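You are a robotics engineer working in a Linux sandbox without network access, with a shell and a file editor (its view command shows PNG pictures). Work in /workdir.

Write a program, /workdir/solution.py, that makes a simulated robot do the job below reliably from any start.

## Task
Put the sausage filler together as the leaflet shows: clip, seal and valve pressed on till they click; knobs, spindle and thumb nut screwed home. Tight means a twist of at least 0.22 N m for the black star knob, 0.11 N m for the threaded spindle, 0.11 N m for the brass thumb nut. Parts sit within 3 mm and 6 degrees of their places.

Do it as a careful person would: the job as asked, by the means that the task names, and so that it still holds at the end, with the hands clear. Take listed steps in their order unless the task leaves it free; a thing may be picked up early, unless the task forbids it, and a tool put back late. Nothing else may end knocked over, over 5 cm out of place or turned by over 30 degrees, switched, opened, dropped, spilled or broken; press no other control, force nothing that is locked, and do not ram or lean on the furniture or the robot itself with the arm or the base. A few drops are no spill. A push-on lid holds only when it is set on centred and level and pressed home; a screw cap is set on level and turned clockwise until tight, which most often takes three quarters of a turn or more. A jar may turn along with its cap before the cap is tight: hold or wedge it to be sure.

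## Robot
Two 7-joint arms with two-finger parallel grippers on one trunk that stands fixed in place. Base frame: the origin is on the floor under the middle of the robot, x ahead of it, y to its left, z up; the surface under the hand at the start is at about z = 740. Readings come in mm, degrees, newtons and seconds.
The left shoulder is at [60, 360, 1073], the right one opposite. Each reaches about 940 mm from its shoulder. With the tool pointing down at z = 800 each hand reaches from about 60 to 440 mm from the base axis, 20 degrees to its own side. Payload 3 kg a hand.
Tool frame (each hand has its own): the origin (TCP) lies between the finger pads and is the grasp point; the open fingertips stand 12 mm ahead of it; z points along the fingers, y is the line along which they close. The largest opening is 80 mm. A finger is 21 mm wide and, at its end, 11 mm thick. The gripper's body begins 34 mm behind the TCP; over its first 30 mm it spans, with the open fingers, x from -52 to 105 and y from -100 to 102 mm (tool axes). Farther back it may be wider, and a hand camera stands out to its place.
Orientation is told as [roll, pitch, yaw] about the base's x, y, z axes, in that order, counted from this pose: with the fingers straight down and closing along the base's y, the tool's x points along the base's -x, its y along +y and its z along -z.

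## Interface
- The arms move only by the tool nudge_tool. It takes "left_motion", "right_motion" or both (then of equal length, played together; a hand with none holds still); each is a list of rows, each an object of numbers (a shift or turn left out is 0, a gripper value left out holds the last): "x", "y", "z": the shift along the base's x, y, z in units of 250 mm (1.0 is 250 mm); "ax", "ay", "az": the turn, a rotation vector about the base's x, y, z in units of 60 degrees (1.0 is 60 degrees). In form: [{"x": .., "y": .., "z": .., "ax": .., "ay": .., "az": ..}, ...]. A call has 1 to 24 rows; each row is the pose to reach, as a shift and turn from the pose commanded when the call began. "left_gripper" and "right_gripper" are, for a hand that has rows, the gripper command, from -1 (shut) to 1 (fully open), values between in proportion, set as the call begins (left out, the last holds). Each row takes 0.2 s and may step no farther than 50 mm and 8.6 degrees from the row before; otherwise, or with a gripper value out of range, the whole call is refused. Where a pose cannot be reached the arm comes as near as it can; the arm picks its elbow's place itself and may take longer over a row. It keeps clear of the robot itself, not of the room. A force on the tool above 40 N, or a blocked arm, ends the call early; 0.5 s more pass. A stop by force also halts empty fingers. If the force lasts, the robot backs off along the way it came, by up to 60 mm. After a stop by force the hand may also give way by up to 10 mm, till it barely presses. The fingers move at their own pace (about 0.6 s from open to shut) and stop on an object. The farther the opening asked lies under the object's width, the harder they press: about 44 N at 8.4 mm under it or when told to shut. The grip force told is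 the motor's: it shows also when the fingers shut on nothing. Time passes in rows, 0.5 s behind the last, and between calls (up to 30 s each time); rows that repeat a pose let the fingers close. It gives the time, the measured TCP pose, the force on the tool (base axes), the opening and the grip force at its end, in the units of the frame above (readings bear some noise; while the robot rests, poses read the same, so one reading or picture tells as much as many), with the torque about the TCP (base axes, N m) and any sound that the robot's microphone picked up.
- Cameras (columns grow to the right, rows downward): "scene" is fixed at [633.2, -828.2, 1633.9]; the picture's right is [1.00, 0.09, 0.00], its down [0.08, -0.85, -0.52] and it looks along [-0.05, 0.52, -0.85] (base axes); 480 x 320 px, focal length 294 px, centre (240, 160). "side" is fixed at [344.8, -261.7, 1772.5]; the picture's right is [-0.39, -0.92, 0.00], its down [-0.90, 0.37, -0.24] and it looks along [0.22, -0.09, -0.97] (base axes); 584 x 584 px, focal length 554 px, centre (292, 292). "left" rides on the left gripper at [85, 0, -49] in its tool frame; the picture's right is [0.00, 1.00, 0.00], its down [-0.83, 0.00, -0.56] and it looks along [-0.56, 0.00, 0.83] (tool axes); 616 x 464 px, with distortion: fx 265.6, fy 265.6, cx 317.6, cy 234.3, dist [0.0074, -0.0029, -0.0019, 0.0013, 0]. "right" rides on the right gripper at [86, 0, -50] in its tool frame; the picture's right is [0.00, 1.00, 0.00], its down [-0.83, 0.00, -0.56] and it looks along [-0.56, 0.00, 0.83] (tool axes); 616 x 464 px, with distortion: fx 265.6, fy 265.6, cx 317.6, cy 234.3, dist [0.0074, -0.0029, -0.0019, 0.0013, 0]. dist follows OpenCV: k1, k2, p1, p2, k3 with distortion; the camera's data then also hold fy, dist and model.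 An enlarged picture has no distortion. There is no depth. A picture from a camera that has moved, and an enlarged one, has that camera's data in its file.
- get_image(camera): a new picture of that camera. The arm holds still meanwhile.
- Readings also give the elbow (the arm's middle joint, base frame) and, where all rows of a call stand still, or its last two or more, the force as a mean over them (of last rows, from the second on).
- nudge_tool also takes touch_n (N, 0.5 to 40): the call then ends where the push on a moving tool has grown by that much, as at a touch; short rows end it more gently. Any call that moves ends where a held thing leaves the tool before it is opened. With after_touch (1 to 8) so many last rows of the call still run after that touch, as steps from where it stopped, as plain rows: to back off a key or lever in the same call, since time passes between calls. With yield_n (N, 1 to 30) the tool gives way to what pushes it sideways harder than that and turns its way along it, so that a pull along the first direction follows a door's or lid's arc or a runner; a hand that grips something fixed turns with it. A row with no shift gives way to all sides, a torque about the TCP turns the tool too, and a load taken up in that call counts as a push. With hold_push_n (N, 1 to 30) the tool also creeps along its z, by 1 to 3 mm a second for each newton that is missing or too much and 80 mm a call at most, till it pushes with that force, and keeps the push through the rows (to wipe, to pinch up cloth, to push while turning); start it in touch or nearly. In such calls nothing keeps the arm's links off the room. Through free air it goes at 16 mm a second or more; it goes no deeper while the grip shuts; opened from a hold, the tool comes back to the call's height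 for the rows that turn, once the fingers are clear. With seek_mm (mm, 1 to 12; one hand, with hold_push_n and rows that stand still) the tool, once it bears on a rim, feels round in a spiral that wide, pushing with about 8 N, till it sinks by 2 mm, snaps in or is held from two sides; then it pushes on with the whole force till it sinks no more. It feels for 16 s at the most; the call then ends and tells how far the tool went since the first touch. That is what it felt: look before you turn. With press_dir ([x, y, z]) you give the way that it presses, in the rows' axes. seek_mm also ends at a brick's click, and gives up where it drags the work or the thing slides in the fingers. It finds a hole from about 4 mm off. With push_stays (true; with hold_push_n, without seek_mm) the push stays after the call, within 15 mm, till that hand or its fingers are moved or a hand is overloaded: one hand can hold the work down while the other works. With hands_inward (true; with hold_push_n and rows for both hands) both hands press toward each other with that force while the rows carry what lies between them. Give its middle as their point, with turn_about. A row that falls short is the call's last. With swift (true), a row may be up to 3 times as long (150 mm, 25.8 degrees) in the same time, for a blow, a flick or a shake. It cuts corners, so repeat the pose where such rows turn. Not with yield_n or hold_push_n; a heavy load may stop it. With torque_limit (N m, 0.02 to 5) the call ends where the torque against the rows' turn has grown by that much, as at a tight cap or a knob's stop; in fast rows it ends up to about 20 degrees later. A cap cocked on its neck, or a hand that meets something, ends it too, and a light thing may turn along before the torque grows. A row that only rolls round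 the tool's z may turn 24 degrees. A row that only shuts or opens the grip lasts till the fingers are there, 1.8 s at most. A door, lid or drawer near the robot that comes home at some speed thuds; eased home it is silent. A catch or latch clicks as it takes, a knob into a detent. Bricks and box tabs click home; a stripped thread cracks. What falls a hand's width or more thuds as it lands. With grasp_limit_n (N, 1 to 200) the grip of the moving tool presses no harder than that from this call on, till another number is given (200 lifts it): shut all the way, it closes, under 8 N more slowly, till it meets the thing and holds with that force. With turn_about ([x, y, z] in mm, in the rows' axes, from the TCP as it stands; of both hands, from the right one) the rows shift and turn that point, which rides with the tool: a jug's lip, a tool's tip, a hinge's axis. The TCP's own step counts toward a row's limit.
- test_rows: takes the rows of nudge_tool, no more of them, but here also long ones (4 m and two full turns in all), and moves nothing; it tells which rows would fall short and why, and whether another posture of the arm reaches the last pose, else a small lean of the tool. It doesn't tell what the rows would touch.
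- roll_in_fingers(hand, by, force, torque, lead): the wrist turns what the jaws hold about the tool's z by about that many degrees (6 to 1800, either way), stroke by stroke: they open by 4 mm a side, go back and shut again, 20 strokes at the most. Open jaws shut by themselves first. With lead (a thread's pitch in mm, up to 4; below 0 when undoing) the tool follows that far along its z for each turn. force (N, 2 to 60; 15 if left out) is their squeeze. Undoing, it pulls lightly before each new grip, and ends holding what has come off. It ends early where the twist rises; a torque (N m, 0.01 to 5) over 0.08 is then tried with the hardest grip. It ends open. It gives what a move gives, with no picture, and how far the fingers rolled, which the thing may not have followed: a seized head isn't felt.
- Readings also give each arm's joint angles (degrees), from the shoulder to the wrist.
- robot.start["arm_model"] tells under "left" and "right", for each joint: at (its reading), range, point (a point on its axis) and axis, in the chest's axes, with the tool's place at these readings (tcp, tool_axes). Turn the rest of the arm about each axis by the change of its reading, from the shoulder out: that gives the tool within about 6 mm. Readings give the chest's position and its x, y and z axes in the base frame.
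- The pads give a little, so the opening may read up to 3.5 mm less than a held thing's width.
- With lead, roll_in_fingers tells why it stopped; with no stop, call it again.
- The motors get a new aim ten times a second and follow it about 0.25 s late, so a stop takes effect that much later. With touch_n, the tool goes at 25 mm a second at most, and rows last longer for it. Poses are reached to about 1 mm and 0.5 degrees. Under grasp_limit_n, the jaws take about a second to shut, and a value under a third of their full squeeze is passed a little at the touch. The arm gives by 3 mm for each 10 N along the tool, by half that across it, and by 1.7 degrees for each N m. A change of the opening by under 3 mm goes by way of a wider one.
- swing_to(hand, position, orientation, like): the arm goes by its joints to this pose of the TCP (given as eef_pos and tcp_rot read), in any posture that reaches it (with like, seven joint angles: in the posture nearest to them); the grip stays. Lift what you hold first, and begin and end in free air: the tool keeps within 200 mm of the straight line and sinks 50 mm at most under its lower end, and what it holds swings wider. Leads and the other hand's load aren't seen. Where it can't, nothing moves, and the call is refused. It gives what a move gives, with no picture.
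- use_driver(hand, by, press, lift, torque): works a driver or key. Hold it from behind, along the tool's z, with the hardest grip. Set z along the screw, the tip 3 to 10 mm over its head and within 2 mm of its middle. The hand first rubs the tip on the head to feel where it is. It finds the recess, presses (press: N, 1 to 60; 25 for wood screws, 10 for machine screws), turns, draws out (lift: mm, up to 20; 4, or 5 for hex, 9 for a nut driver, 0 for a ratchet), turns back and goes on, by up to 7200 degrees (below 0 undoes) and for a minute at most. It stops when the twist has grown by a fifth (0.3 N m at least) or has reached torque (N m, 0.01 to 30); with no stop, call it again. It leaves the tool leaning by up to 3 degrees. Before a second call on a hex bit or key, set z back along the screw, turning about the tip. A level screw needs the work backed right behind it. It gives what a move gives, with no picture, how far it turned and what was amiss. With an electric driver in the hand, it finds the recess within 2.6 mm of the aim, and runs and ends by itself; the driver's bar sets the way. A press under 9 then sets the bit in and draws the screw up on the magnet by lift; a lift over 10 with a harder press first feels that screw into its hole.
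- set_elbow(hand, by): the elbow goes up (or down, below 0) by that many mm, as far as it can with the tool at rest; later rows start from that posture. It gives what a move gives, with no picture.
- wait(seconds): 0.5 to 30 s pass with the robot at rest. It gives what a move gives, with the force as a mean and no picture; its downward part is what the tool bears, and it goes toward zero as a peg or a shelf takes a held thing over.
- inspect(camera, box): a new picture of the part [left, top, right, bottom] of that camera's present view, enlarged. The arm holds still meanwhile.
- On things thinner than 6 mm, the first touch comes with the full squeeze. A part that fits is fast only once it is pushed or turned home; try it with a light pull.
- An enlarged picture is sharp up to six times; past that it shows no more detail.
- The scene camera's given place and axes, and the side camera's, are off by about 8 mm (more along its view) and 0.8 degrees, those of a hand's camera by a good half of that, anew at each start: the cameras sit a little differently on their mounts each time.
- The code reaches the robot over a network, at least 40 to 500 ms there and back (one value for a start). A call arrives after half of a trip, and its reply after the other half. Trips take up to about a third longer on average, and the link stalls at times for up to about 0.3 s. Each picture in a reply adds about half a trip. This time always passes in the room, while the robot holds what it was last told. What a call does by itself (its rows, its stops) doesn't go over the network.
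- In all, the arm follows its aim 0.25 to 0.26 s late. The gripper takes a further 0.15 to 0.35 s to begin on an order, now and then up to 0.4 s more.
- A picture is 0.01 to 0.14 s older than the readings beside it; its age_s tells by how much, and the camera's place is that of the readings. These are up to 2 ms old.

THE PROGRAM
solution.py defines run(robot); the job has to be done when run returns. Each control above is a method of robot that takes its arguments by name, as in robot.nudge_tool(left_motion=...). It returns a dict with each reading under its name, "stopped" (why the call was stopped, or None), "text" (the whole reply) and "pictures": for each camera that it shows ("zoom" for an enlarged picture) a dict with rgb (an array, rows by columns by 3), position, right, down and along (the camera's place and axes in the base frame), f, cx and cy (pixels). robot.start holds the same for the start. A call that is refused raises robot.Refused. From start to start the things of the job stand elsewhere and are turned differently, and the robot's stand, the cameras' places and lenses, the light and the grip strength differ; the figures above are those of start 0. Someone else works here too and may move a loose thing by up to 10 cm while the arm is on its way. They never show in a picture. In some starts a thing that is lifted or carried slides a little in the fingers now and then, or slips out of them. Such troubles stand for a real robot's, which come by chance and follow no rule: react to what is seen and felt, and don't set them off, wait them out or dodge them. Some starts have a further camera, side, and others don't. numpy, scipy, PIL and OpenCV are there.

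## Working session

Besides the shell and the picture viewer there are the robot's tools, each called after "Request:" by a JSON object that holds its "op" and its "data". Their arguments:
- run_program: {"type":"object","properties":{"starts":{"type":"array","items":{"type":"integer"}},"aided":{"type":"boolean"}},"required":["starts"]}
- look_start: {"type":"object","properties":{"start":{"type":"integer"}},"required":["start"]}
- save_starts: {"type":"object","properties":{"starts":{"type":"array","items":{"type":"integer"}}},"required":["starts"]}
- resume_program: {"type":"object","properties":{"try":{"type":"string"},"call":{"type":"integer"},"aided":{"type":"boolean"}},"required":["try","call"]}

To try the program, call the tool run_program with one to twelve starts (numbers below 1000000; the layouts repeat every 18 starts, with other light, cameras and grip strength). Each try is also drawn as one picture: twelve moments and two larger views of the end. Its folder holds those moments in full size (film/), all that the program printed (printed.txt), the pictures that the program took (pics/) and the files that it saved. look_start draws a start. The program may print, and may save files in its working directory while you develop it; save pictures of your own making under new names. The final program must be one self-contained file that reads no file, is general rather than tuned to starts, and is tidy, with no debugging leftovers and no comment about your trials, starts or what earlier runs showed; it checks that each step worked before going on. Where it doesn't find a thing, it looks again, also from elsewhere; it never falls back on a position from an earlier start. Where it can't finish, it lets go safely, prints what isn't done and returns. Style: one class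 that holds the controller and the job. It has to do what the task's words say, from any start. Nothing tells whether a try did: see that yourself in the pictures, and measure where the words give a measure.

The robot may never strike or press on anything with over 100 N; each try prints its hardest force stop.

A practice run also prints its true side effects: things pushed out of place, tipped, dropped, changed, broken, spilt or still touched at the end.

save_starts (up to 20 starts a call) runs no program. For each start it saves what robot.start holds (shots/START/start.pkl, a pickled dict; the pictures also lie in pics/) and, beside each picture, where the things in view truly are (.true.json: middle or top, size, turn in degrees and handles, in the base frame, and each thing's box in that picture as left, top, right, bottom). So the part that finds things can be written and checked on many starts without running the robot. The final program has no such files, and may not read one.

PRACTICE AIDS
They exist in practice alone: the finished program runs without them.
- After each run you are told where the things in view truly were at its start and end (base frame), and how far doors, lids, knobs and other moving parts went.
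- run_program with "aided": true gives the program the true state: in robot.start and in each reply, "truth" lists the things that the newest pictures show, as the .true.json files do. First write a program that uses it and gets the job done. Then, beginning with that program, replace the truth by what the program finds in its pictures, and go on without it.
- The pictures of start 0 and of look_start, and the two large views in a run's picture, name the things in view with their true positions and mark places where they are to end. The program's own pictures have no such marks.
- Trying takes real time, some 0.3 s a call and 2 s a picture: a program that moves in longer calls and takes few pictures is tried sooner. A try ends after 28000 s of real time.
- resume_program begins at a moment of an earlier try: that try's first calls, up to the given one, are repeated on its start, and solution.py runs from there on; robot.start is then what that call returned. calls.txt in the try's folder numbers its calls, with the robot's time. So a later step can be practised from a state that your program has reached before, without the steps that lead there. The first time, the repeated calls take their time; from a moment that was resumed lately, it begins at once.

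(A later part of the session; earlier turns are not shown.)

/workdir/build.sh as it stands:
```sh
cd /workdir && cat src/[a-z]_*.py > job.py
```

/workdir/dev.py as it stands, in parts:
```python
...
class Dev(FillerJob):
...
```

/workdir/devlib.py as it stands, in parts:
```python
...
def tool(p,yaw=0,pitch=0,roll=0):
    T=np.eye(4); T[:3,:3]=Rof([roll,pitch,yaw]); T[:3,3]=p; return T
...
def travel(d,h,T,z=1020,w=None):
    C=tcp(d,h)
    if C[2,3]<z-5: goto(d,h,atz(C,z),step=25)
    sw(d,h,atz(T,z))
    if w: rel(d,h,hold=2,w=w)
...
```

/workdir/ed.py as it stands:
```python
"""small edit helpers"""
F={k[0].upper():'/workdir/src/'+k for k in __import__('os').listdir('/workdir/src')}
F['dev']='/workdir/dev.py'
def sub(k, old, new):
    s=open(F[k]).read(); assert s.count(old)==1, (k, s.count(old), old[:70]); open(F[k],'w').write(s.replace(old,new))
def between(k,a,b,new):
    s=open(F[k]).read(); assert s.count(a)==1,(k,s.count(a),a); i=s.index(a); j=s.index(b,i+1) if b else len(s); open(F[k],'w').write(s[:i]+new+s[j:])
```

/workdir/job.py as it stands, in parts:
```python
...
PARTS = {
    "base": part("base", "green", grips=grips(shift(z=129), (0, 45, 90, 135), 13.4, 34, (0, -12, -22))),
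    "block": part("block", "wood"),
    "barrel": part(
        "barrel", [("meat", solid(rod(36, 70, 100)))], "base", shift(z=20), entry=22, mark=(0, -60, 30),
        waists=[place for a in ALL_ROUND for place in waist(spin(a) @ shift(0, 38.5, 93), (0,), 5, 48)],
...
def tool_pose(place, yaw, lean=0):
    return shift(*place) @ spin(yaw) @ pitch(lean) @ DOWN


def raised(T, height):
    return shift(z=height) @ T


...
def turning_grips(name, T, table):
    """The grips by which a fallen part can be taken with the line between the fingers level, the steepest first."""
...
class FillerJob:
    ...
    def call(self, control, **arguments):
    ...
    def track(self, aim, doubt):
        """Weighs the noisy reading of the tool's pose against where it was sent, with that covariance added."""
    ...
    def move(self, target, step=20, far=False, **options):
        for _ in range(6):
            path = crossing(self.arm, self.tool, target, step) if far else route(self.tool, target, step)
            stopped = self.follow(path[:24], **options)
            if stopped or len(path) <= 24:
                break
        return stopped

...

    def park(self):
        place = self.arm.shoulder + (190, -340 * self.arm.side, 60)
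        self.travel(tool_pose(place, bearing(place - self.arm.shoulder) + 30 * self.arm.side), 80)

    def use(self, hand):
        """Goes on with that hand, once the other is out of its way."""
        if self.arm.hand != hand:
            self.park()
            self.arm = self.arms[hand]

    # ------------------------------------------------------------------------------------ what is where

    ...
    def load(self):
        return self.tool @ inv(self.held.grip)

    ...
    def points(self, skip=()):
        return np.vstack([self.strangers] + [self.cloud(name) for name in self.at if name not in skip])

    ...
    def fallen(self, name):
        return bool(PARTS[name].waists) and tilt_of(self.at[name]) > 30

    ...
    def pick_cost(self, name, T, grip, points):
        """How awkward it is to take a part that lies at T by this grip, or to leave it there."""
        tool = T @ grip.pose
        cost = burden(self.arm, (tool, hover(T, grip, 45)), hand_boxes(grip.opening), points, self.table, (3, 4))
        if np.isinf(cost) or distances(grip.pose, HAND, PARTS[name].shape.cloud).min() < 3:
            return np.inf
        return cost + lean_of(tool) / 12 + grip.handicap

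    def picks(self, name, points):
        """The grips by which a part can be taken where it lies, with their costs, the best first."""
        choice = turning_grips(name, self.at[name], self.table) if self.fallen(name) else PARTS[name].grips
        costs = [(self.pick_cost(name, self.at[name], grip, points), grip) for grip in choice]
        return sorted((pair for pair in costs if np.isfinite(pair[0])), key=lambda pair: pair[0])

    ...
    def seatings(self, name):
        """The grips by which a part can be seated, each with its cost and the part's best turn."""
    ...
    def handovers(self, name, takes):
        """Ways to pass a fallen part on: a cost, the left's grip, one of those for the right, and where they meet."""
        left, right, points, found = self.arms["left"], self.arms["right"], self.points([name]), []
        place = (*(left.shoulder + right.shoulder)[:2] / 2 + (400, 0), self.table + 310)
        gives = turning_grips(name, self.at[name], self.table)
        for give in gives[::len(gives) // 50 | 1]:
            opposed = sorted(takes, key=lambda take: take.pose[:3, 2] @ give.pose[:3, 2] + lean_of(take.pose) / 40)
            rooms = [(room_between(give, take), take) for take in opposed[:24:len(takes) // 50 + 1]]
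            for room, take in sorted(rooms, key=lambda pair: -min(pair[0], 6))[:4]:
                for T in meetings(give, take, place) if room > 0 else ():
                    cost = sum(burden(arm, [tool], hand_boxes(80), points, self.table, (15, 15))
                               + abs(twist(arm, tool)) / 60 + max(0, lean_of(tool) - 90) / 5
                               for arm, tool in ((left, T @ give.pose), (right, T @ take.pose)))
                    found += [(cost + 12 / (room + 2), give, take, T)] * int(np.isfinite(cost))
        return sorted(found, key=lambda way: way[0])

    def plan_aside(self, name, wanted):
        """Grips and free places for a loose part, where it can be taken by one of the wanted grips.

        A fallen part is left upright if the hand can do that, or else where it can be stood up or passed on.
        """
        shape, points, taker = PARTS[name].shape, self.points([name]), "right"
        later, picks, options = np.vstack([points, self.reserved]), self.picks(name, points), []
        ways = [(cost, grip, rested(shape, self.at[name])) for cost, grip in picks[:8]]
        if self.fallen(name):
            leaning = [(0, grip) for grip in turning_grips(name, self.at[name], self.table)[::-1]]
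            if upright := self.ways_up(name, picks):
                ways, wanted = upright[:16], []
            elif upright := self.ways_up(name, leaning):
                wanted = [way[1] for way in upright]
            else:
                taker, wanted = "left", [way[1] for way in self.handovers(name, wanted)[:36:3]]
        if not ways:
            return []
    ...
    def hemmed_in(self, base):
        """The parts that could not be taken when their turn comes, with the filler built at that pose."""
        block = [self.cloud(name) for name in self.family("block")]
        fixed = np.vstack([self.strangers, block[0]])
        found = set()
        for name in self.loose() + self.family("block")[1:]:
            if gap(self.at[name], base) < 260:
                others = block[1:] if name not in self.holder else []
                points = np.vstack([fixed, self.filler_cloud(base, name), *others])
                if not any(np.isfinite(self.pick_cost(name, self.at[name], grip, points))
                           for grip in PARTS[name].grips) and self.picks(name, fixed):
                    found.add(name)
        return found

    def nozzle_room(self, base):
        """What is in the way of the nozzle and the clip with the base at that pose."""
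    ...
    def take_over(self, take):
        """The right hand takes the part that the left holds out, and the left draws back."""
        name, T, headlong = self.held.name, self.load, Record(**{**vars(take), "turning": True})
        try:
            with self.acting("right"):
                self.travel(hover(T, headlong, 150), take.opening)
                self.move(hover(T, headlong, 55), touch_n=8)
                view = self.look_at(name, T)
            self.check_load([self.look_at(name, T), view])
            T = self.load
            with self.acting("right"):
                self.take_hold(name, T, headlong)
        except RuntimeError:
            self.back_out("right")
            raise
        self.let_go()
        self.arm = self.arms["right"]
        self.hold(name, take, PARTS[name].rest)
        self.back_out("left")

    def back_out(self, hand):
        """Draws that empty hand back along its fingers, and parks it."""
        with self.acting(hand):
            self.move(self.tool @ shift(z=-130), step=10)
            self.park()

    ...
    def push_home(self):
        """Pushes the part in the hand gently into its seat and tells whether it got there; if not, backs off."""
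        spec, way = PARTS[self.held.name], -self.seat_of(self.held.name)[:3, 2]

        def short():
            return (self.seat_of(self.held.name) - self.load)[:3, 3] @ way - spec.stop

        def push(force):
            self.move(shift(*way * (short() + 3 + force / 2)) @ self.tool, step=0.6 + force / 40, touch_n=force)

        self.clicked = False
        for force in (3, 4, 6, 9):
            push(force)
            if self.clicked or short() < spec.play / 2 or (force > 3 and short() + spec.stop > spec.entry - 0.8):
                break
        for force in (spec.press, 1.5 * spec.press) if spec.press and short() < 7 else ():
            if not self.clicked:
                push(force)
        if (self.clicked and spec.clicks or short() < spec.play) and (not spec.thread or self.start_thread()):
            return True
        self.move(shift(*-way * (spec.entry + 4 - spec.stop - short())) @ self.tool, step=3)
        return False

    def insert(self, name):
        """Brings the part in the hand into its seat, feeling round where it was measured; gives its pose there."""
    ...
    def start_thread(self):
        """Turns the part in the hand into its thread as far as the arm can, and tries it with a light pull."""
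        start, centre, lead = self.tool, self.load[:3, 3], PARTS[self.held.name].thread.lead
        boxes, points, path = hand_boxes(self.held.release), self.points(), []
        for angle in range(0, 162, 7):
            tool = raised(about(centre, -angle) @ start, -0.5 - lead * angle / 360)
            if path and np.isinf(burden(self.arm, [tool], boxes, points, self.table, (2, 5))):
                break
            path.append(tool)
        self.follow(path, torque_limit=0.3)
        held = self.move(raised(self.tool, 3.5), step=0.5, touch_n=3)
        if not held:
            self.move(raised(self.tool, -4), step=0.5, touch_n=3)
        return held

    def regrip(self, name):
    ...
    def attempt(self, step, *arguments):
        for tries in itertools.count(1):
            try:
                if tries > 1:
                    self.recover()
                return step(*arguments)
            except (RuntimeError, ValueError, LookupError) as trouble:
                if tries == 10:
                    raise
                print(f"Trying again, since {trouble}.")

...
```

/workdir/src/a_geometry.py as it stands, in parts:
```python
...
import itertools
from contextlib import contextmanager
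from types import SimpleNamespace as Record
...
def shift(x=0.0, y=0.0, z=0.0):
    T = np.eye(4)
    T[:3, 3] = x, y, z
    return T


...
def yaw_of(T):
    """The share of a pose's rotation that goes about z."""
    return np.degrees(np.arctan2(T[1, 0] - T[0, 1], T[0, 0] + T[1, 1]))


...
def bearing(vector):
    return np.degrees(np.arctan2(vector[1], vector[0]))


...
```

```bash
cd /workdir; cat lg.sh; sh lg.sh 037_start39 clip piston 5000; echo ------; sh lg.sh 037_start39 spindle crank 6000
```

```text
# lg.sh RUN FROM TO
awk -v a="===== $2" -v b="===== $3" 'index($0,b)&&p&&!index($0,a){exit} index($0,a){p=1} p' runs/$1*/log.txt | grep -vE "filler base|side base|posts base|roll_in|torque_limit|TOUCH" | sed -E 's/^\[([0-9]+) [0-9]+s\]/\1/; s/\[ +/[/g; s/ +/ /g; s/slid .*//' | cut -c1-${4:-150}
216 ===== clip real 338s
220 pick clip left w37.4 twist -73 lean 0
225 #25 measure clip [497.6 -248.5 788. ] q0.82 
238 #26 load1 clip [498.9 -248.2 820.1] q0.90 err [-0.9 -0.3 0.1] yaw -6.7 tilt 178.1/180 
240 take over clip [463.1 34.7 1055.6] lean 80 [-66.6, 80.5, 90.4, 148.6, -3.5, 13.7, -52.6]
245 #27 load2 clip [463.2 44. 1055.3] q0.95 err [-0.7 1.3 -0. ] yaw -34.3 tilt 97.9/100 
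253 taken [460.2 2.3 1049.6] 37.5
254 [550.3 40.8 1049.5] w 37.5 F [-0.5 0.5 -0.8] {} right hand out of reach, approached as far as the arm can: row 17 (row 17: joint 1 at its end (1 is at the shoulder); short by 4.0 mm and 4.0 degrees)
255 [551.1 40.6 1048.3] w 37.5 F [-0.2 -0.1 0.5] {} right hand out of reach, approached as far as the arm can: row 1 (row 1: joint 1 at its end (1 is at the shoulder); short by 5.0 mm and 3.0 degrees)
256 [552.7 40.3 1047.4] w 37.5 F [0.4 -0.5 -1. ] {} right hand out of reach, approached as far as the arm can: row 1 (row 1: joint 1 at its end (1 is at the shoulder); short by 11.0 mm and 3.0 degrees)
257 [552.7 39.3 1044.4] w 37.5 F [0.2 0. 0.4] {} right hand out of reach, approached as far as the arm can: row 1 (row 1: joint 1 at its end (1 is at the shoulder); short by 5.0 mm and 1.0 degrees)
258 [557.7 37.9 1029.4] w 37.5 F [0.8 -0.3 -0.7] {} right hand out of reach, approached as far as the arm can: row 3 (row 3: joint 1 at its end (1 is at the shoulder); short by 8.0 mm and 2.0 degrees)
259 [558.6 38.6 1025.8] w 37.5 F [0.3 0.3 -0.1] {} right hand out of reach, approached as far as the arm can: row 1 (row 1: joint 1 at its end (1 is at the shoulder); short by 4.0 mm and 1.0 degrees)
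260 [558.8 38.4 1021.6] w 37.5 F [0.7 0.6 0.4] {} right hand out of reach, approached as far as the arm can: row 1 (row 1: joint 1 at its end (1 is at the shoulder); short by 5.0 mm and 1.0 degrees)
261 [561.7 39.9 1007.6] w 37.5 F [0.3 0.9 -1.5] {} right hand out of reach, approached as far as the arm can: row 3 (row 3: joint 1 at its end (1 is at the shoulder); short by 8.0 mm and 2.0 degrees)
262 [563.2 38.1 998.5] w 37.5 F [0.1 -0.2 0.3] {} right hand out of reach, approached as far as the arm can: row 2 (row 2: joint 1 at its end (1 is at the shoulder); short by 7.0 mm and 2.0 degrees)
262 !!!!! TROUBLE the arm falls short
263 [563.7 38.5 1012.2] w 37.5 F [0. 0.7 -0.4] {'touch_n': 15} right hand out of reach, approached as far as the arm can: row 3 (row 3: joint 1 at its end (1 is at the shoulder); short by 4.0 mm and 0.0 degrees)
263 ===== clip real 417s
264 [564.9 37.5 1011.3] w 37.5 F [-0.2 -0.6 -0.2] {} right hand out of reach, approached as far as the arm can: row 1 (row 1: joint 1 at its end (1 is at the shoulder); short by 5.0 mm and 5.0 degrees)
265 [568.5 37. 1006.4] w 37.5 F [-0.4 -0.3 0.1] {} right hand out of reach, approached as far as the arm can: row 1 (row 1: joint 1 at its end (1 is at the shoulder); short by 6.0 mm and 2.0 degrees)
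266 [570.7 38.7 997.5] w 37.5 F [-0.7 0.3 -0.3] {} right hand out of reach, approached as far as the arm can: row 2 (row 2: joint 1 at its end (1 is at the shoulder); short by 8.0 mm and 2.0 degrees)
267 [574.8 37.8 991.1] w 37.5 F [0.2 -0.6 -0.5] {} right hand out of reach, approached as far as the arm can: row 2 (row 2: joint 1 at its end (1 is at the shoulder); short by 8.0 mm and 2.0 degrees)
268 [579.1 38.4 976.2] w 37.5 F [0. -0.4 -0.1] {} right hand out of reach, approached as far as the arm can: row 3 (row 3: joint 1 at its end (1 is at the shoulder); short by 8.0 mm and 2.0 degrees)
269 [582.5 40.8 961.7] w 37.5 F [1.3 0.1 0.8] {} right hand out of reach, approached as far as the arm can: row 3 (row 3: joint 1 at its end (1 is at the shoulder); short by 8.0 mm and 2.0 degrees)
269 !!!!! TROUBLE the arm falls short
270 [584.8 39.1 984.7] w 37.5 F [0.9 -0.1 -0.3] {'touch_n': 15} right hand out of reach, approached as far as the arm can: row 5 (row 5: joint 1 at its end (1 is at the shoulder); short by 4.0 mm and 0.0 degrees)
270 ===== clip real 424s
271 [587.9 40.5 985.3] w 37.5 F [0.2 -0.3 -0.1] {} right hand out of reach, approached as far as the arm can: row 1 (row 1: joint 1 at its end (1 is at the shoulder); short by 4.0 mm and 3.0 degrees)
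281 #30 load2 clip [602.4 64.7 806.2] q0.70 err [0.9 -0.2 -1.8] yaw 0.9 tilt 1.2/2 
286 push True clicked [0.3 -0.2 -0.9]
------
741 ===== spindle real 1176s
742 pick spindle right w11.5 twist -21 lean 1
747 #86 measure spindle [442.9 -549.7 746. ] q0.64 err [0.5 -0.2 0.8] yaw -2.7 tilt 85.3/86 
753 #87 load1 spindle [443. -550. 778.1] q0.84 err [0.5 -0.1 1. ] yaw -3.5 tilt 85.2/86 
753 set down [441.6 -201.2 745.4]
757 #88 load1 spindle [440.7 -200.9 771. ] q0.82 err [-0.8 -1. 0. ] yaw -3.2 tilt 85.1/86 
773 #89 examine spindle [443.3 -200.9 745.3] q0.15 err [-0.2 0.7 0.1] yaw -4.9 tilt 85.4/86 [503.8 -200.2 750.4] True
777 pick spindle left w11.5 twist 97 lean 1
782 #90 measure spindle [446. -203. 745.3] q0.67 err [2.6 -0.4 0.1] yaw -3.8 tilt 85.4/86 
789 #91 load1 spindle [438.4 -203. 786.8] q0.88 err [-2.9 -0.3 5.7] yaw -4.7 tilt 89.1/85 
791 take over spindle [458.4 19.7 1024. ] lean 46 [-80.1, 16.1, 116.6, 142.3, 55.1, 27.8, -101.9]
796 #92 load2 spindle [458.1 57.2 980.4] q0.80 err [0.3 4. 2. ] yaw -36.9 tilt 40.5/38 
806 taken [458.6 -1.8 1049.7] 23.3
817 #95 load2 spindle [672. 46.9 895.7] q0.76 err [-2.4 0.2 0.4] yaw -43.5 tilt 2.3/3 
823 pull False
824 push False [0. 1.4 10.9]
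827 [667.7 47.9 977. ] w 22.9 F [7.4 4.1 -0.5] {} stopped in row 2 (right hand): the force on the tool passed its limit at 40 N (the readings are from after the stop)
827 !!!!! TROUBLE the hand met something
828 ===== spindle real 1296s
829 !!!!! TROUBLE the spindle slipped out of the fingers
830 [667.5 47. 1028.4] w 0.0 F [-0.4 -0.5 1.1] {'touch_n': 15} stopped in row 4 (right hand): the held thing left the tool
839 #98 review spindle [665.1 47.2 881.5] q0.81 err [-0.9 0.2 0.3] yaw -42.5 tilt 0.0/0 off 11.5
842 ===== spindle real 1311s
851 #101 review spindle [665.4 46.8 881.4] q0.75 err [-0.6 -0.2 0.1] yaw -42.3 tilt 0.0/0 off 11.4
888 #104 review spindle [666.2 48.1 870. ] q0.86 err [0.2 1.1 -0.3] yaw 1.8 tilt 0.0/0 off 0.7
894 #105 study spindle [666.2 48.1 870. ] q0.92 err [0.2 1.1 -0.3] yaw 1.7 tilt 0.0/0 
894 ===== lay crank 156
894 pick crank right w23.4 twist -46 lean 0
898 #106 measure crank [704. -490.4 740. ] q0.90 err [-0.3 -0.8 0.5] yaw -0.0 tilt 0.0/0 
907 #107 load1 crank [704.1 -490.2 771.9] q0.97 err [-0.2 0.3 -0.4] yaw 0.2 tilt 0.2/0 
907 set down [475. -75. 740.]
911 #108 load1 crank [475.5 -75.3 765. ] q0.96 err [-1.7 -0.3 0.5] yaw 0.5 tilt 0.2/0 
916 #109 measure crank [475.9 -74.4 740. ] q0.93 err [-0.3 0.4 0.5] yaw 0.7 tilt 0.0/0 
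921 pick crank left w23.4 twist -101 lean 0
926 #110 measure crank [474.9 -75.9 740. ] q0.85 err [-1.3 -0.8 0.5] yaw 0.2 tilt 0.0/0 
936 #111 load1 crank [473.8 -76. 772.1] q0.82 err [-1.9 0.2 0.2] yaw -0.2 tilt 1.2/0 
939 take over crank [441. 22.6 1017.5] lean 76 [-64.5, 81.0, 85.0, 149.6, -17.1, 13.7, -43.9]
944 #112 load2 crank [439.4 9.7 1014.4] q0.85 err [1. 1.9 0.2] yaw -36.6 tilt 76.8/76 
953 taken [460.6 1.5 1050.5] 15.6
953 set down [485.9 -182. 757.2]
956 #113 load1 crank [485.4 -183.9 780.5] q0.90 err [1.3 -0.4 -2.7] yaw -179.7 tilt 155.6/155 
972 #114 examine crank [486.5 -181.5 756.3] q0.20 err [0.2 0.2 -0.3] yaw 179.5 tilt 154.6/155 [505.3 -142. 760.4] True
973 SEARCH crank
992 #115 examine crank [486. -181.9 756.4] q0.16 err [-0.1 -0.3 -0.5] yaw 177.9 tilt 155.1/155 [499.8 -156.9] True
```

```bash
cd /workdir; grep -nE "^\[(80[5-9]|81[0-9]|82[0-9]|830) " runs/037_start39/log.txt | cut -c1-330; sed -n 806,830p runs/037_start39/calls.txt | cut -c1-200
```

```text
250:[806 1448s] taken [ 458.6   -1.8 1049.7] 23.3
251:[812 1455s]   #93 filler base [665.7  46.9 740. ] q0.72 err [ 0.1 -1.4 -0. ] yaw -0.0 tilt 0.0/0 moved [-1.2 -0.6] 0.3
252:[817 1463s]   #94 side base [665.7  46.9 740. ] q0.74 err [ 0.1 -1.4 -0. ] yaw -0.0 tilt 0.0/0 cam [ 382.7  301.3 1059.9] [-1.3 -3.3 -2.2]
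253:[817 1463s]   #95 load2 spindle [672.   46.9 895.7] q0.76 err [-2.4  0.2  0.4] yaw -43.5 tilt 2.3/3 slid [ 1.5 -0.1 -0.6] [0.1 2.3 0.1]
254:[820 1471s]      [662.2  47.4 972.3] w 23.3 F [-3.8 -1.5 -0.4] {'touch_n': 3} stopped in row 17 TOUCH
255:[823 1480s]      [668.5  46.9 971.4] w 23.3 F [3.5 1.1 0.1] {'touch_n': 3} stopped in row 6 TOUCH
256:[823 1480s]   pull False
257:[824 1482s]   push False  [ 0.   1.4 10.9]
258:[827 1488s]      [667.7  47.9 977. ] w 22.9 F [ 7.4  4.1 -0.5] {} stopped in row 2 (right hand): the force on the tool passed its limit at 40 N (the readings are from after the stop)
259:[827 1488s] !!!!! TROUBLE the hand met something
260:[828 1489s]      [667.5  47.1 980.1] w 22.9 F [4.7 2.4 0.1] {'touch_n': 15} stopped in row 4 TOUCH
261:[828 1489s] ===== spindle real 1296s
262:[829 1490s] !!!!! TROUBLE the spindle slipped out of the fingers
263:[830 1492s]      [ 667.5   47.  1028.4] w 0.0 F [-0.4 -0.5  1.1] {'touch_n': 15} stopped in row 4 (right hand): the held thing left the tool
806 1447.5 s nudge_tool
807 1451.2 s nudge_tool
808 1452.5 s nudge_tool
809 1454.1 s nudge_tool
810 1455.0 s nudge_tool
811 1455.1 s inspect
812 1455.4 s inspect
813 1456.5 s test_rows
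814 1460.8 s nudge_tool
815 1463.2 s nudge_tool
816 1463.4 s inspect
817 1463.7 s inspect
818 1465.6 s nudge_tool
819 1466.5 s nudge_tool
820 1470.6 s nudge_tool
821 1476.2 s nudge_tool
822 1478.5 s nudge_tool
823 1480.3 s nudge_tool
824 1481.8 s nudge_tool
825 1483.2 s nudge_tool
826 1486.7 s nudge_tool
827 1487.8 s nudge_tool
828 1489.3 s nudge_tool
829 1490.4 s nudge_tool
830 1491.9 s nudge_tool
```

```bash
cd /workdir; grep -E "^\[(24[0-9]|25[0-4]) " runs/037_start39/log.txt | cut -c1-250; grep -E "TROUBLE|=====" runs/037_start39/log.txt | cut -c1-150; grep -E "TROUBLE|=====|set down|pick" runs/037_start22/log.txt | head -50 | cut -c1-150
```

```text
[240 465s] take over clip [ 463.1   34.7 1055.6] lean 80 [-66.6, 80.5, 90.4, 148.6, -3.5, 13.7, -52.6]
[245 477s]   #27 load2 clip [ 463.2   44.  1055.3] q0.95 err [-0.7  1.3 -0. ] yaw -34.3 tilt 97.9/100 slid [ 0.6 -0.  -1.3] [ 0.  -0.1  0.6]
[253 495s] taken [ 460.2    2.3 1049.6] 37.5
[254 500s]      [ 550.3   40.8 1049.5] w 37.5 F [-0.5  0.5 -0.8] {} right hand out of reach, approached as far as the arm can: row 17 (row 17: joint 1 at its end (1 is at the shoulder); short by 4.0 mm and 4.0 degrees)
[39 87s] ===== barrel real 70s
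[88 169s] ===== nozzle real 144s
[129 236s] ===== lay clip 180
[216 410s] ===== clip real 338s
[262 508s] !!!!! TROUBLE the arm falls short
[263 509s] ===== clip real 417s
[269 515s] !!!!! TROUBLE the arm falls short
[270 517s] ===== clip real 424s
[290 558s] ===== piston real 459s
[320 578s] !!!!! TROUBLE there is no way to take the piston
[321 581s] ===== piston real 479s
[370 662s] ===== seal real 557s
[408 723s] ===== valve real 612s
[443 783s] ===== bridge real 675s
[510 882s] ===== knob 1 real 796s
[515 890s] !!!!! TROUBLE the knob 1 is not where it was
[538 930s] ===== knob 1 real 831s
[619 1096s] ===== knob 2 real 973s
[702 1260s] ===== lay spindle 85
[741 1324s] ===== spindle real 1176s
[827 1488s] !!!!! TROUBLE the hand met something
[828 1489s] ===== spindle real 1296s
[829 1490s] !!!!! TROUBLE the spindle slipped out of the fingers
[842 1512s] ===== spindle real 1311s
[894 1614s] ===== lay crank 156
[992 1806s] ===== crank real 1521s
[1048 1927s] ===== lay nut 180
[1124 2076s] ===== nut real 1697s
[40 96s] ===== barrel real 72s
[46 103s] pick barrel right w3.6 twist -66 lean 0
[113 209s] ===== nozzle real 190s
[114 209s] pick nozzle right w19.3 twist -136 lean 32
[157 290s] ===== lay clip 180
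[157 290s] pick clip right w37.4 twist -27 lean 0
[170 314s] set down [550.  50. 740.]
[183 344s] pick clip left w37.4 twist 98 lean 0
[226 436s] set down [550.  50. 788.]
[267 515s] ===== clip real 423s
[268 515s] pick clip right w37.4 twist -26 lean 0
[280 544s] set down [550.  50. 788.]
[300 577s] pick clip right w37.4 twist 4 lean 0
[311 604s] set down [550.  50. 788.]
[331 636s] pick clip right w37.4 twist 3 lean 0
[346 668s] set down [550.  50. 788.]
[366 700s] pick clip right w37.4 twist 3 lean 0
[380 733s] set down [550.  50. 788.]
[400 766s] pick clip right w37.4 twist 3 lean 0
[415 797s] set down [550.  50. 788.]
[435 829s] pick clip right w37.4 twist 2 lean 0
[447 857s] set down [550.  50. 788.]
[467 890s] pick clip right w37.4 twist 3 lean 0
[482 921s] set down [550.  50. 788.]
[502 953s] pick clip right w37.4 twist 4 lean 0
[517 984s] set down [550.  50. 788.]
[537 1016s] pick clip right w37.4 twist 3 lean 0
[551 1046s] set down [550.  50. 788.]
[571 1078s] pick clip right w37.4 twist 3 lean 0
[587 1109s] set down [550.  50. 788.]
[607 1142s] pick clip right w37.4 twist 4 lean 0
[620 1174s] set down [550.  50. 788.]
[640 1206s] pick clip right w37.4 twist 3 lean 0
[652 1236s] set down [550.  50. 788.]
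[672 1269s] pick clip right w37.4 twist 3 lean 0
[684 1298s] set down [550.  50. 788.]
[704 1331s] pick clip right w37.4 twist 3 lean 0
[716 1359s] set down [550.  50. 788.]
[736 1391s] pick clip right w37.4 twist 3 lean 0
[740 1406s] !!!!! TROUBLE not in sight where it was: piston
[760 1439s] ===== clip real 1157s
[761 1439s] pick clip right w37.4 twist 3 lean 0
[773 1466s] set down [550.  50. 788.]
[793 1499s] pick clip right w37.4 twist 3 lean 0
[805 1526s] set down [550.  50. 788.]
[825 1559s] pick clip right w37.4 twist 3 lean 0
[838 1588s] set down [550.  50. 788.]
[858 1621s] pick clip right w37.4 twist 4 lean 0
[873 1651s] set down [550.  50. 788.]
[893 1683s] pick clip right w37.4 twist 4 lean 0
```

```bash
cd /workdir; ls runs/037_start22/state_* | head -8; ls runs/037_start39/state_*; cat > t18.py <<'E'
import sys; sys.path.insert(0,'/workdir')
from dev import *
j=Dev(None,'runs/037_start22/state_267_clip.pkl')
print(j.at['base'][:3,3],yaw_of(j.at['base']),j.at['clip'][:3,3])
print(j.hemmed_in(j.at['base']),j.nozzle_room(j.at['base']))
import glob
j=Dev(None,'runs/037_start39/state_320_trouble.pkl')
print(j.at['base'][:3,3],j.at['piston'][:3,3], j.tool[:3,3])
print(len(j.picks('piston',j.points(['piston']))),len(j.seatings('piston')))
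E
python t18.py; grep -E "^\[(29[0-9]|30[0-9]|31[0-9]|32[0-9]) " runs/037_start39/log.txt | cut -c1-330 | head -30
```

```text
runs/037_start22/state_113_nozzle.pkl
runs/037_start22/state_1414_trouble.pkl
runs/037_start22/state_1415_clip.pkl
runs/037_start22/state_2069_trouble.pkl
runs/037_start22/state_2070_clip.pkl
runs/037_start22/state_267_clip.pkl
runs/037_start22/state_2716_trouble.pkl
runs/037_start22/state_2717_clip.pkl
runs/037_start39/state_1124_nut.pkl
runs/037_start39/state_216_clip.pkl
runs/037_start39/state_262_trouble.pkl
runs/037_start39/state_263_clip.pkl
runs/037_start39/state_269_trouble.pkl
runs/037_start39/state_270_clip.pkl
runs/037_start39/state_290_piston.pkl
runs/037_start39/state_320_trouble.pkl
runs/037_start39/state_321_piston.pkl
runs/037_start39/state_370_seal.pkl
runs/037_start39/state_39_barrel.pkl
runs/037_start39/state_39_survey.pkl
runs/037_start39/state_408_valve.pkl
runs/037_start39/state_443_bridge.pkl
runs/037_start39/state_510_knob1.pkl
runs/037_start39/state_515_trouble.pkl
runs/037_start39/state_538_knob1.pkl
runs/037_start39/state_619_knob2.pkl
runs/037_start39/state_741_spindle.pkl
runs/037_start39/state_827_trouble.pkl
runs/037_start39/state_828_spindle.pkl
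runs/037_start39/state_829_trouble.pkl
runs/037_start39/state_842_spindle.pkl
runs/037_start39/state_88_nozzle.pkl
runs/037_start39/state_992_crank.pkl
[ 650.8 -136.   740. ] -91.95336232480622 [551.5  49.4 788. ]
{'clip'} set()
[667.5  47.7 740. ] [419.3 153.  740. ] [ 248.   701.9 1131.3]
135 30
[290 558s] ===== piston real 459s
[292 561s]      [593.5  65.4 936.7] w 80.0 F [0.  0.2 0.1] {'right_gripper': 1.0} right hand out of reach, approached as far as the arm can: row 2 (row 2: joint 1 at its end (1 is at the shoulder); short by 11.0 mm and 7.0 degrees)
[293 562s]      [593.5  65.5 936.7] w 80.0 F [-0.4 -0.1  0.3] {} right hand out of reach, approached as far as the arm can: row 1 (row 1: joint 1 at its end (1 is at the shoulder); short by 10.0 mm and 6.0 degrees)
[295 562s]   #31 study piston [419.3 153.  740. ] q0.86 err [-2.7  1.   0. ] yaw 0.9 tilt 0.0/0 
[296 562s]     test_rows [593.5  65.5 936.7] w 80.0 F [-0.4 -0.1  0.3] {} right hand would fall short: row 1, 2, 3 (row 1: joint 1 at its end (1 is at the shoulder); short by 248.0 mm and 51.0 degrees; another posture of the arm reaches the last pose)
[297 562s]     test_rows [593.5  65.5 936.7] w 80.0 F [-0.4 -0.1  0.3] {} right hand would fall short: row 1, 2, 3, 4 (row 1: joint 1 at its end (1 is at the shoulder); short by 203.0 mm and 88.0 degrees; another posture of the arm reaches the last pose)
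[298 562s]     test_rows [593.5  65.5 936.7] w 80.0 F [-0.4 -0.1  0.3] {} right hand would fall short: row 1, 2, 3 (row 1: joint 1 at its end (1 is at the shoulder); short by 248.0 mm and 65.0 degrees; another posture of the arm reaches the last pose)
[299 562s]     test_rows [593.5  65.5 936.7] w 80.0 F [-0.4 -0.1  0.3] {} right hand would fall short: row 1, 2, 3, 4 (row 1: joint 1 at its end (1 is at the shoulder); short by 249.0 mm and 79.0 degrees; another posture of the arm reaches the last pose)
[300 562s]     test_rows [593.5  65.5 936.7] w 80.0 F [-0.4 -0.1  0.3] {} right hand would fall short: row 1, 2, 3, 4 (row 1: joint 1 at its end (1 is at the shoulder); short by 231.0 mm and 87.0 degrees; another posture of the arm reaches the last pose)
[301 562s]     test_rows [593.5  65.5 936.7] w 80.0 F [-0.4 -0.1  0.3] {} right hand would fall short: row 1, 2, 3 (row 1: joint 1 at its end (1 is at the shoulder); short by 247.0 mm and 38.0 degrees; another posture of the arm reaches the last pose)
[302 562s]     test_rows [593.5  65.5 936.7] w 80.0 F [-0.4 -0.1  0.3] {} right hand would fall short: row 1, 2, 3 (row 1: joint 1 at its end (1 is at the shoulder); short by 248.0 mm and 51.0 degrees; another posture of the arm reaches the last pose)
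[303 562s]     test_rows [593.5  65.5 936.7] w 80.0 F [-0.4 -0.1  0.3] {} right hand would fall short: row 1, 2, 3 (row 1: joint 1 at its end (1 is at the shoulder); short by 248.0 mm and 51.0 degrees; another posture of the arm reaches the last pose)
[304 562s]     test_rows [593.5  65.5 936.7] w 80.0 F [-0.4 -0.1  0.3] {} right hand would fall short: row 1, 2, 3 (row 1: joint 1 at its end (1 is at the shoulder); short by 248.0 mm and 65.0 degrees; another posture of the arm reaches the last pose)
[305 562s]     test_rows [593.5  65.5 936.7] w 80.0 F [-0.4 -0.1  0.3] {} right hand would fall short: row 1, 2, 3 (row 1: joint 1 at its end (1 is at the shoulder); short by 248.0 mm and 65.0 degrees; another posture of the arm reaches the last pose)
[306 562s]     test_rows [593.5  65.5 936.7] w 80.0 F [-0.4 -0.1  0.3] {} right hand would fall short: row 1, 2, 3 (row 1: joint 1 at its end (1 is at the shoulder); short by 247.0 mm and 38.0 degrees; another posture of the arm reaches the last pose)
[307 562s]     test_rows [593.5  65.5 936.7] w 80.0 F [-0.4 -0.1  0.3] {} right hand would fall short: row 1, 2, 3 (row 1: joint 1 at its end (1 is at the shoulder); short by 248.0 mm and 51.0 degrees; another posture of the arm reaches the last pose)
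[308 562s]     test_rows [593.5  65.5 936.7] w 80.0 F [-0.4 -0.1  0.3] {} right hand would fall short: row 1, 2, 3 (row 1: joint 1 at its end (1 is at the shoulder); short by 247.0 mm and 38.0 degrees; another posture of the arm reaches the last pose)
[309 562s]     test_rows [593.5  65.5 936.7] w 80.0 F [-0.4 -0.1  0.3] {} right hand would fall short: row 1, 2, 3 (row 1: joint 1 at its end (1 is at the shoulder); short by 248.0 mm and 65.0 degrees; another posture of the arm reaches the last pose)
[310 570s]      [595.2  63.3 995.9] w 80.0 F [0.7 0.3 0.2] {} right hand out of reach, approached as far as the arm can: row 4 (row 4: joint 1 at its end (1 is at the shoulder); short by 20.0 mm and 0.0 degrees)
[313 578s]     test_rows [ 247.8  701.7 1131.7] w 79.9 F [ 0.9 -0.1  0.6] {} left hand would fall short: row 1 (row 1: the arm would meet the robot's body; short by 336.0 mm and 42.0 degrees; another posture of the arm reaches the last pose)
[314 578s]     test_rows [ 247.8  701.7 1131.7] w 79.9 F [ 0.9 -0.1  0.6] {} left hand would fall short: row 1 (row 1: the arm would meet the robot's body; short by 349.0 mm and 52.0 degrees; another posture of the arm reaches the last pose)
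[315 578s]     test_rows [ 247.8  701.7 1131.7] w 79.9 F [ 0.9 -0.1  0.6] {} left hand would fall short: row 1 (row 1: the arm would meet the robot's body; short by 280.0 mm and 48.0 degrees; another posture of the arm reaches the last pose)
[316 578s]     test_rows [ 247.8  701.7 1131.7] w 79.9 F [ 0.9 -0.1  0.6] {} left hand would fall short: row 1 (row 1: the arm would meet the robot's body; short by 280.0 mm and 48.0 degrees; another posture of the arm reaches the last pose)
[317 578s]     test_rows [ 247.8  701.7 1131.7] w 79.9 F [ 0.9 -0.1  0.6] {} left hand would fall short: row 1 (row 1: the arm would meet the robot's body; short by 336.0 mm and 35.0 degrees; another posture of the arm reaches the last pose)
[318 578s]     test_rows [ 247.8  701.7 1131.7] w 79.9 F [ 0.9 -0.1  0.6] {} left hand would fall short: row 1 (row 1: the arm would meet the robot's body; short by 349.0 mm and 52.0 degrees; another posture of the arm reaches the last pose)
[319 578s]     test_rows [ 247.8  701.7 1131.7] w 79.9 F [ 0.9 -0.1  0.6] {} left hand would fall short: row 1 (row 1: the arm would meet the robot's body; short by 336.0 mm and 42.0 degrees; another posture of the arm reaches the last pose)
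[320 578s]     test_rows [ 247.8  701.7 1131.7] w 79.9 F [ 0.9 -0.1  0.6] {} left hand would fall short: row 1 (row 1: the arm would meet the robot's body; short by 336.0 mm and 42.0 degrees; another posture of the arm reaches the last pose)
[320 578s] !!!!! TROUBLE there is no way to take the piston
[321 581s] ===== piston real 479s
[326 593s]   #32 study piston [421.8 152.4 740. ] q0.87 err [-0.2  0.4  0. ] yaw -0.9 tilt 0.0/0 
```

```bash
cd /workdir; cat > t19.py <<'E'
import sys; sys.path.insert(0,'/workdir')
from dev import *
import glob
R=[];L=[]
for f in sorted(glob.glob('runs/03[2-5]_*/state_*.pkl')):
    try: d=pickle.load(open(f,'rb'))
    except Exception as e: continue
    R.append(d['now']['right_joint angles']); L.append(d['now']['left_joint angles'])
print(len(R))
for A in (R,L): print(np.percentile(A,[0,2,10,50,90,98,100],axis=0))
for f in sorted(glob.glob('runs/037_start39/state_*.pkl'),key=lambda f:int(f.split('_')[2])):
    d=pickle.load(open(f,'rb')); print(f.split('/')[-1],np.round(d['now']['right_joint angles']),np.round(d['now']['left_joint angles']))
print([ (j) for j in d['now']['arm_model']['right']['range']])
E
python t19.py
```

```text
511
[[-123.3  -80.  -127.6   26.2 -117.9  -14.2 -177.7]
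 [ -42.8  -66.6 -101.4   44.7  -69.4   18.1 -149.2]
 [ -24.6   -3.7  -45.9   67.7  -35.4   28.  -110.8]
 [  11.5   19.     5.3  109.    -3.8   54.6  -13.6]
 [  54.3   39.6   31.3  140.8   16.    84.7   60.9]
 [ 109.7   56.    51.5  158.9   46.4  123.8   76. ]
 [ 144.    65.4   99.2  167.6   73.5  152.    99.2]]
[[ -37.   -69.5  -60.7   61.9  -49.9   -0.4 -112.6]
 [ -35.2  -62.2  -53.3  134.7  -44.9   71.9  -19.7]
 [ -33.8  -47.8  -46.6  137.1  -32.7   72.5  -18.4]
 [ -14.7  -39.5  -37.4  138.2  -23.3   76.5   -8.8]
 [   0.1  -33.2  -22.4  139.2  -12.5   81.5   -0.1]
 [  20.7  -32.2  -20.8  139.5  -11.2   92.3   11.2]
 [  75.4   43.9   17.6  147.6   59.9   98.8   16.3]]
state_39_survey.pkl [  5.   9.  25. 140.  -7.  32.   5.] [-12. -41. -40. 138. -26.  77.  -7.]
state_39_barrel.pkl [  5.   9.  25. 140.  -7.  32.   5.] [-12. -41. -40. 138. -26.  77.  -7.]
state_88_nozzle.pkl [ 23.  38.  17.  88. -13.  57.  40.] [-12. -41. -39. 139. -25.  76.  -7.]
state_216_clip.pkl [ 141.  -14. -133.  144.  -23.   28.  -97.] [-154.   76.  126.  134.  -54.  105.   20.]
state_262_trouble.pkl [164. -71. -90.  86. -62.  98. -68.] [-154.   75.  126.  133.  -53.  104.   19.]
state_263_clip.pkl [164. -66. -93.  86. -57.  96. -70.] [-155.   75.  126.  133.  -53.  104.   19.]
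state_269_trouble.pkl [164. -76. -90.  90. -76.  97. -73.] [-155.   75.  126.  133.  -53.  104.   19.]
state_270_clip.pkl [164. -73. -89.  89. -74.  97. -74.] [-154.   75.  126.  133.  -53.  104.   19.]
state_290_piston.pkl [ 163.  -83.  -96.   99. -104.   85.  -83.] [-154.   76.  126.  134.  -54.  104.   19.]
state_320_trouble.pkl [ 28. -80. -53. 134. -56. 107.  22.] [-155.   76.  126.  134.  -54.  104.   19.]
state_321_piston.pkl [ 28. -80. -53. 134. -56. 107.  22.] [-155.   76.  126.  134.  -54.  104.   19.]
state_370_seal.pkl [ 50.  37. -20.  83.  14.  62.   0.] [-154.   76.  126.  134.  -54.  105.   20.]
state_408_valve.pkl [ 45.  43. -15.  79.  12.  60. -19.] [-155.   76.  126.  134.  -54.  104.   19.]
state_443_bridge.pkl [ 43.  46. -13.  69.  10.  78.  -0.] [-154.   76.  126.  134.  -54.  105.   20.]
state_510_knob1.pkl [ 43.  40. -13.  79.   9.  62. -47.] [-153.   77.  126.  134.  -54.  105.   20.]
state_515_trouble.pkl [ 44.  35. -38. 121.  37.  36.  67.] [-153.   77.  126.  134.  -54.  105.   20.]
state_538_knob1.pkl [  31.   26.  -22.  122.   16.   35. -124.] [-153.   77.  126.  134.  -54.  105.   20.]
state_619_knob2.pkl [ 38.  28. -10.  94.   5.  58. -99.] [-154.   77.  126.  134.  -54.  105.   20.]
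state_741_spindle.pkl [ -10.   12.  -18.  137.    6.   32. -119.] [-154.   76.  126.  134.  -54.  105.   20.]
state_827_trouble.pkl [ 69.  50. -52.  77.  39.  70.  10.] [-154.   76.  126.  133.  -54.  105.   20.]
state_828_spindle.pkl [ 69.  49. -52.  77.  38.  70.  11.] [-154.   76.  126.  133.  -54.  105.   20.]
state_829_trouble.pkl [ 69.  48. -52.  76.  37.  72.  12.] [-154.   76.  126.  133.  -54.  105.   20.]
state_842_spindle.pkl [ 67.  40. -50.  72.  30.  81. -14.] [-153.   77.  126.  133.  -54.  105.   20.]
state_992_crank.pkl [ 100.   57.  -80.  132.   69.   62. -158.] [-153.   78.  127.  134.  -55.  106.   20.]
state_1124_nut.pkl [ 109.   61.  -77.  130.   74.   63. -158.] [-152.   78.  127.  134.  -55.  106.   21.]
[[-164.0, 164.0], [-99.0, 99.0], [-164.0, 164.0], [6.0, 174.0], [-164.0, 164.0], [-33.0, 179.0], [-209.0, 119.0]]
```

```bash
cd /workdir; cat > /tmp/e.py <<'E'
import sys; sys.path.insert(0,'/workdir')
from ed import *
sub('H','''    def picks(self, name, points):
        """The grips by which a part can be taken where it lies, with their costs, the best first."""
        choice = turning_grips(name, self.at[name], self.table) if self.fallen(name) else PARTS[name].grips
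        costs = [(self.pick_cost(name, self.at[name], grip, points), grip) for grip in choice]
''','''    def grips_on(self, name):
        return turning_grips(name, self.at[name], self.table) if self.fallen(name) else PARTS[name].grips

    def picks(self, name, points):
        """The grips by which a part can be taken where it lies, with their costs, the best first."""
        costs = [(self.pick_cost(name, self.at[name], grip, points), grip) for grip in self.grips_on(name)]
''')
sub('H','''                           for grip in PARTS[name].grips) and self.picks(name, fixed):''','''                           for grip in self.grips_on(name)) and self.picks(name, fixed):''')
sub('H','''        gives = turning_grips(name, self.at[name], self.table)
''','''        gives = self.grips_on(name)
''')
sub('H','''for grip in turning_grips(name, self.at[name], self.table)[::-1]]''','''for grip in self.grips_on(name)[::-1]]''')
sub('I','''        held = self.move(raised(self.tool, 3.5), step=0.5, touch_n=3)
        if not held:
            self.move(raised(self.tool, -4), step=0.5, touch_n=3)
        return held
''','''        return self.move(raised(self.tool, 7), step=0.5, touch_n=3)
''')
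sub('I','''        self.move(shift(*-way * (spec.entry + 4 - spec.stop - short())) @ self.tool, step=3)
''','''        self.move(shift(*-way * (spec.entry + 4 - spec.stop - short())) @ self.tool, step=3, touch_n=20)
''')
sub('I','''        self.back_out("left")

''','''        self.back_out("left")
        self.park()

''')
sub('I','''                if tries == 10:
''','''                if tries == 10 or tries > 1 and self.now["time"] > 6000:
''')
sub('G','''    def park(self):
        place = self.arm.shoulder + (190, -340 * self.arm.side, 60)
        self.travel(tool_pose(place, bearing(place - self.arm.shoulder) + 30 * self.arm.side), 80)
''','''    def park(self):
        """Takes the hand out to its own side, and unwinds the shoulder if that has come near its ends."""
        hand, place = self.arm.hand, self.arm.shoulder + (190, -340 * self.arm.side, 60)
        tool = tool_pose(place, bearing(place - self.arm.shoulder) + 30 * self.arm.side)
        self.travel(tool, None if self.held else 80)
        if abs(self.now[hand + "_joint angles"][0]) > 80:
            with suppress(RuntimeError):
                self.call("swing_to", hand=hand, position=self.now[hand + "_eef_pos"],
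                          orientation=self.now[hand + "_tcp_rot"], like=[0, 0, 0, 130, 0, 70, 0])
            self.track(tool, 9 * np.eye(3))
''')
sub('A','import contextmanager','import contextmanager, suppress')
E
python /tmp/e.py; sh build.sh; cat sol_flip.py; head -30 src/a_geometry.py; awk 'length>120{print FILENAME": "FNR": "length}' src/*.py
```

```text
import os
os.environ['OMP_NUM_THREADS']=os.environ['OPENBLAS_NUM_THREADS']='1'
import sys; sys.path.insert(0,'/workdir')
from dev import *
class Lay(Dev):
    """practice: puts parts down in a wrong posture on purpose, to rehearse turning them back"""
    def lay(s,name,tilt):
        spec=PARTS[name]
        rest=min(postures(spec.shape, spec.repeat <= 90 or name == "piston"),key=lambda T:abs(tilt_of(T)-tilt))
        s.say('===== lay',name,round(tilt_of(rest)))
        radius=norm(np.ptp(spec.shape.cloud,axis=0))/2
        pts=s.points([name])
        if tilt<100:
            spot=s.free_spots(radius+15,np.array([520,-400,740.]),[name])[0]
            opts=[(c+abs(tilt_of(T)-tilt)/3,g,T) for c,g in s.picks(name,pts) for lean in range(-42,43,6)
                  for T in [rested(spec.shape,tool_pose((0,0,0),0,lean)@inv(g.pose))] if tilt_of(T)>45]
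            for c,g,T in sorted(opts,key=lambda o:o[0]):
                for yaw in range(0,360,30):
                    U=raised(shift(*spot)@spin(yaw)@T,3)
                    if np.isfinite(burden(s.arm,[U@g.pose],hand_boxes(g.opening),pts,740,(3,4))) and twist(s.arm,U@g.pose)**2<100**2:
                        s.pick(name,g); s.travel(raised(U@s.held.grip,20)); s.move(U@s.held.grip,step=4,touch_n=6); s.let_go(); s.rise(60); return
            s.say('cannot lay'); return
        takes=[g for g in turning_grips(name,shift(z=740)@rest,740.) if lean_of(rest@g.pose)<13]
        real=job.turning_grips
        for again in (0,1):
            job.turning_grips=lambda *a:[g for g in spec.grips if g.seats or name=='bridge']
            try: ok=s.hand_over(name,takes)
            finally: job.turning_grips=real
            if ok: s.held.rest=rest; s.put_away(); return
            if again: break
            g=s.picks(name,pts)[0][1]
            for spot in s.free_spots(radius,np.array([480,-50,740.]),[name],'left')[:20]:
                Ts=[shift(*spot)@spin(a)@s.at[name]@shift(0,0,0) for a in (0,45,-45,90)]
                Ts=[shift(*spot)@spin(yaw_of(T)) for T in Ts]
                Ts=[T for T in Ts if np.isfinite(s.pick_cost(name,T,g,pts))]
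                if Ts and norm((spot-s.arms['left'].shoulder)[:2])<690: s.pick(name,g); s.set_down(Ts[0]); break
        s.say('cannot lay')
    def mount(s,name):
        if not hasattr(s,'todo'):
            k=int(abs(s.at['base'][0,3]+s.at['base'][1,3])+abs(s.at['nut'][0,3]))%2
            s.todo=dict([('nut',180),('spindle',86),('crank',156 if k else 90),('clip',180)])
        if name in s.todo:
            s.lost.add(name) if 0 else None
            try: s.lay(name,s.todo.pop(name))
            except RuntimeError as e: s.say('!!!!! TROUBLE laying',e)
            s.lost.add(name); s.recover()
        return Dev.mount(s,name)
def run(robot):
    j=Lay(robot)
    try: j.run()
    except Exception: traceback.print_exc(file=sys.stdout); j.dump('fail')
    j.say('real',time.time()-j.t0,'cpu',time.process_time())
"""Puts the sausage filler together in the order of its leaflet.

Every part is found by fitting its known shape to pictures of the hand cameras.  Lengths are in mm and
angles in degrees; a pose is a 4 x 4 matrix in the robot's base frame unless said otherwise.
"""
import heapq
import itertools
from contextlib import contextmanager, suppress
from types import SimpleNamespace as Record

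import cv2
import numpy as np
from numpy.linalg import inv, norm
from scipy.spatial import ConvexHull
from scipy.spatial.transform import Rotation

cv2.setNumThreads(1)


# ---------------------------------------------------------------------------------------------- poses

def pose(place=(0, 0, 0), turn=(0, 0, 0)):
    T = np.eye(4)
    T[:3, :3] = Rotation.from_rotvec(turn, degrees=True).as_matrix()
    T[:3, 3] = place
    return T


def shift(x=0.0, y=0.0, z=0.0):
    T = np.eye(4)
```

```bash
cd /workdir; sed -e "s/s.todo=dict(.*/s.todo=dict(clip=180)/" -e "s/        if name in s.todo:/        if name=='seal': raise GeneratorExit\n        if name in s.todo:/" -e "s/    except Exception: traceback/    except GeneratorExit: pass\n    except Exception: traceback/" sol_flip.py > solution.py; tail -18 solution.py
```

```text
        s.say('cannot lay')
    def mount(s,name):
        if not hasattr(s,'todo'):
            k=int(abs(s.at['base'][0,3]+s.at['base'][1,3])+abs(s.at['nut'][0,3]))%2
            s.todo=dict(clip=180)
        if name=='seal': raise GeneratorExit
        if name in s.todo:
            s.lost.add(name) if 0 else None
            try: s.lay(name,s.todo.pop(name))
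            except RuntimeError as e: s.say('!!!!! TROUBLE laying',e)
            s.lost.add(name); s.recover()
        return Dev.mount(s,name)
def run(robot):
    j=Lay(robot)
    try: j.run()
    except GeneratorExit: pass
    except Exception: traceback.print_exc(file=sys.stdout); j.dump('fail')
    j.say('real',time.time()-j.t0,'cpu',time.process_time())
```

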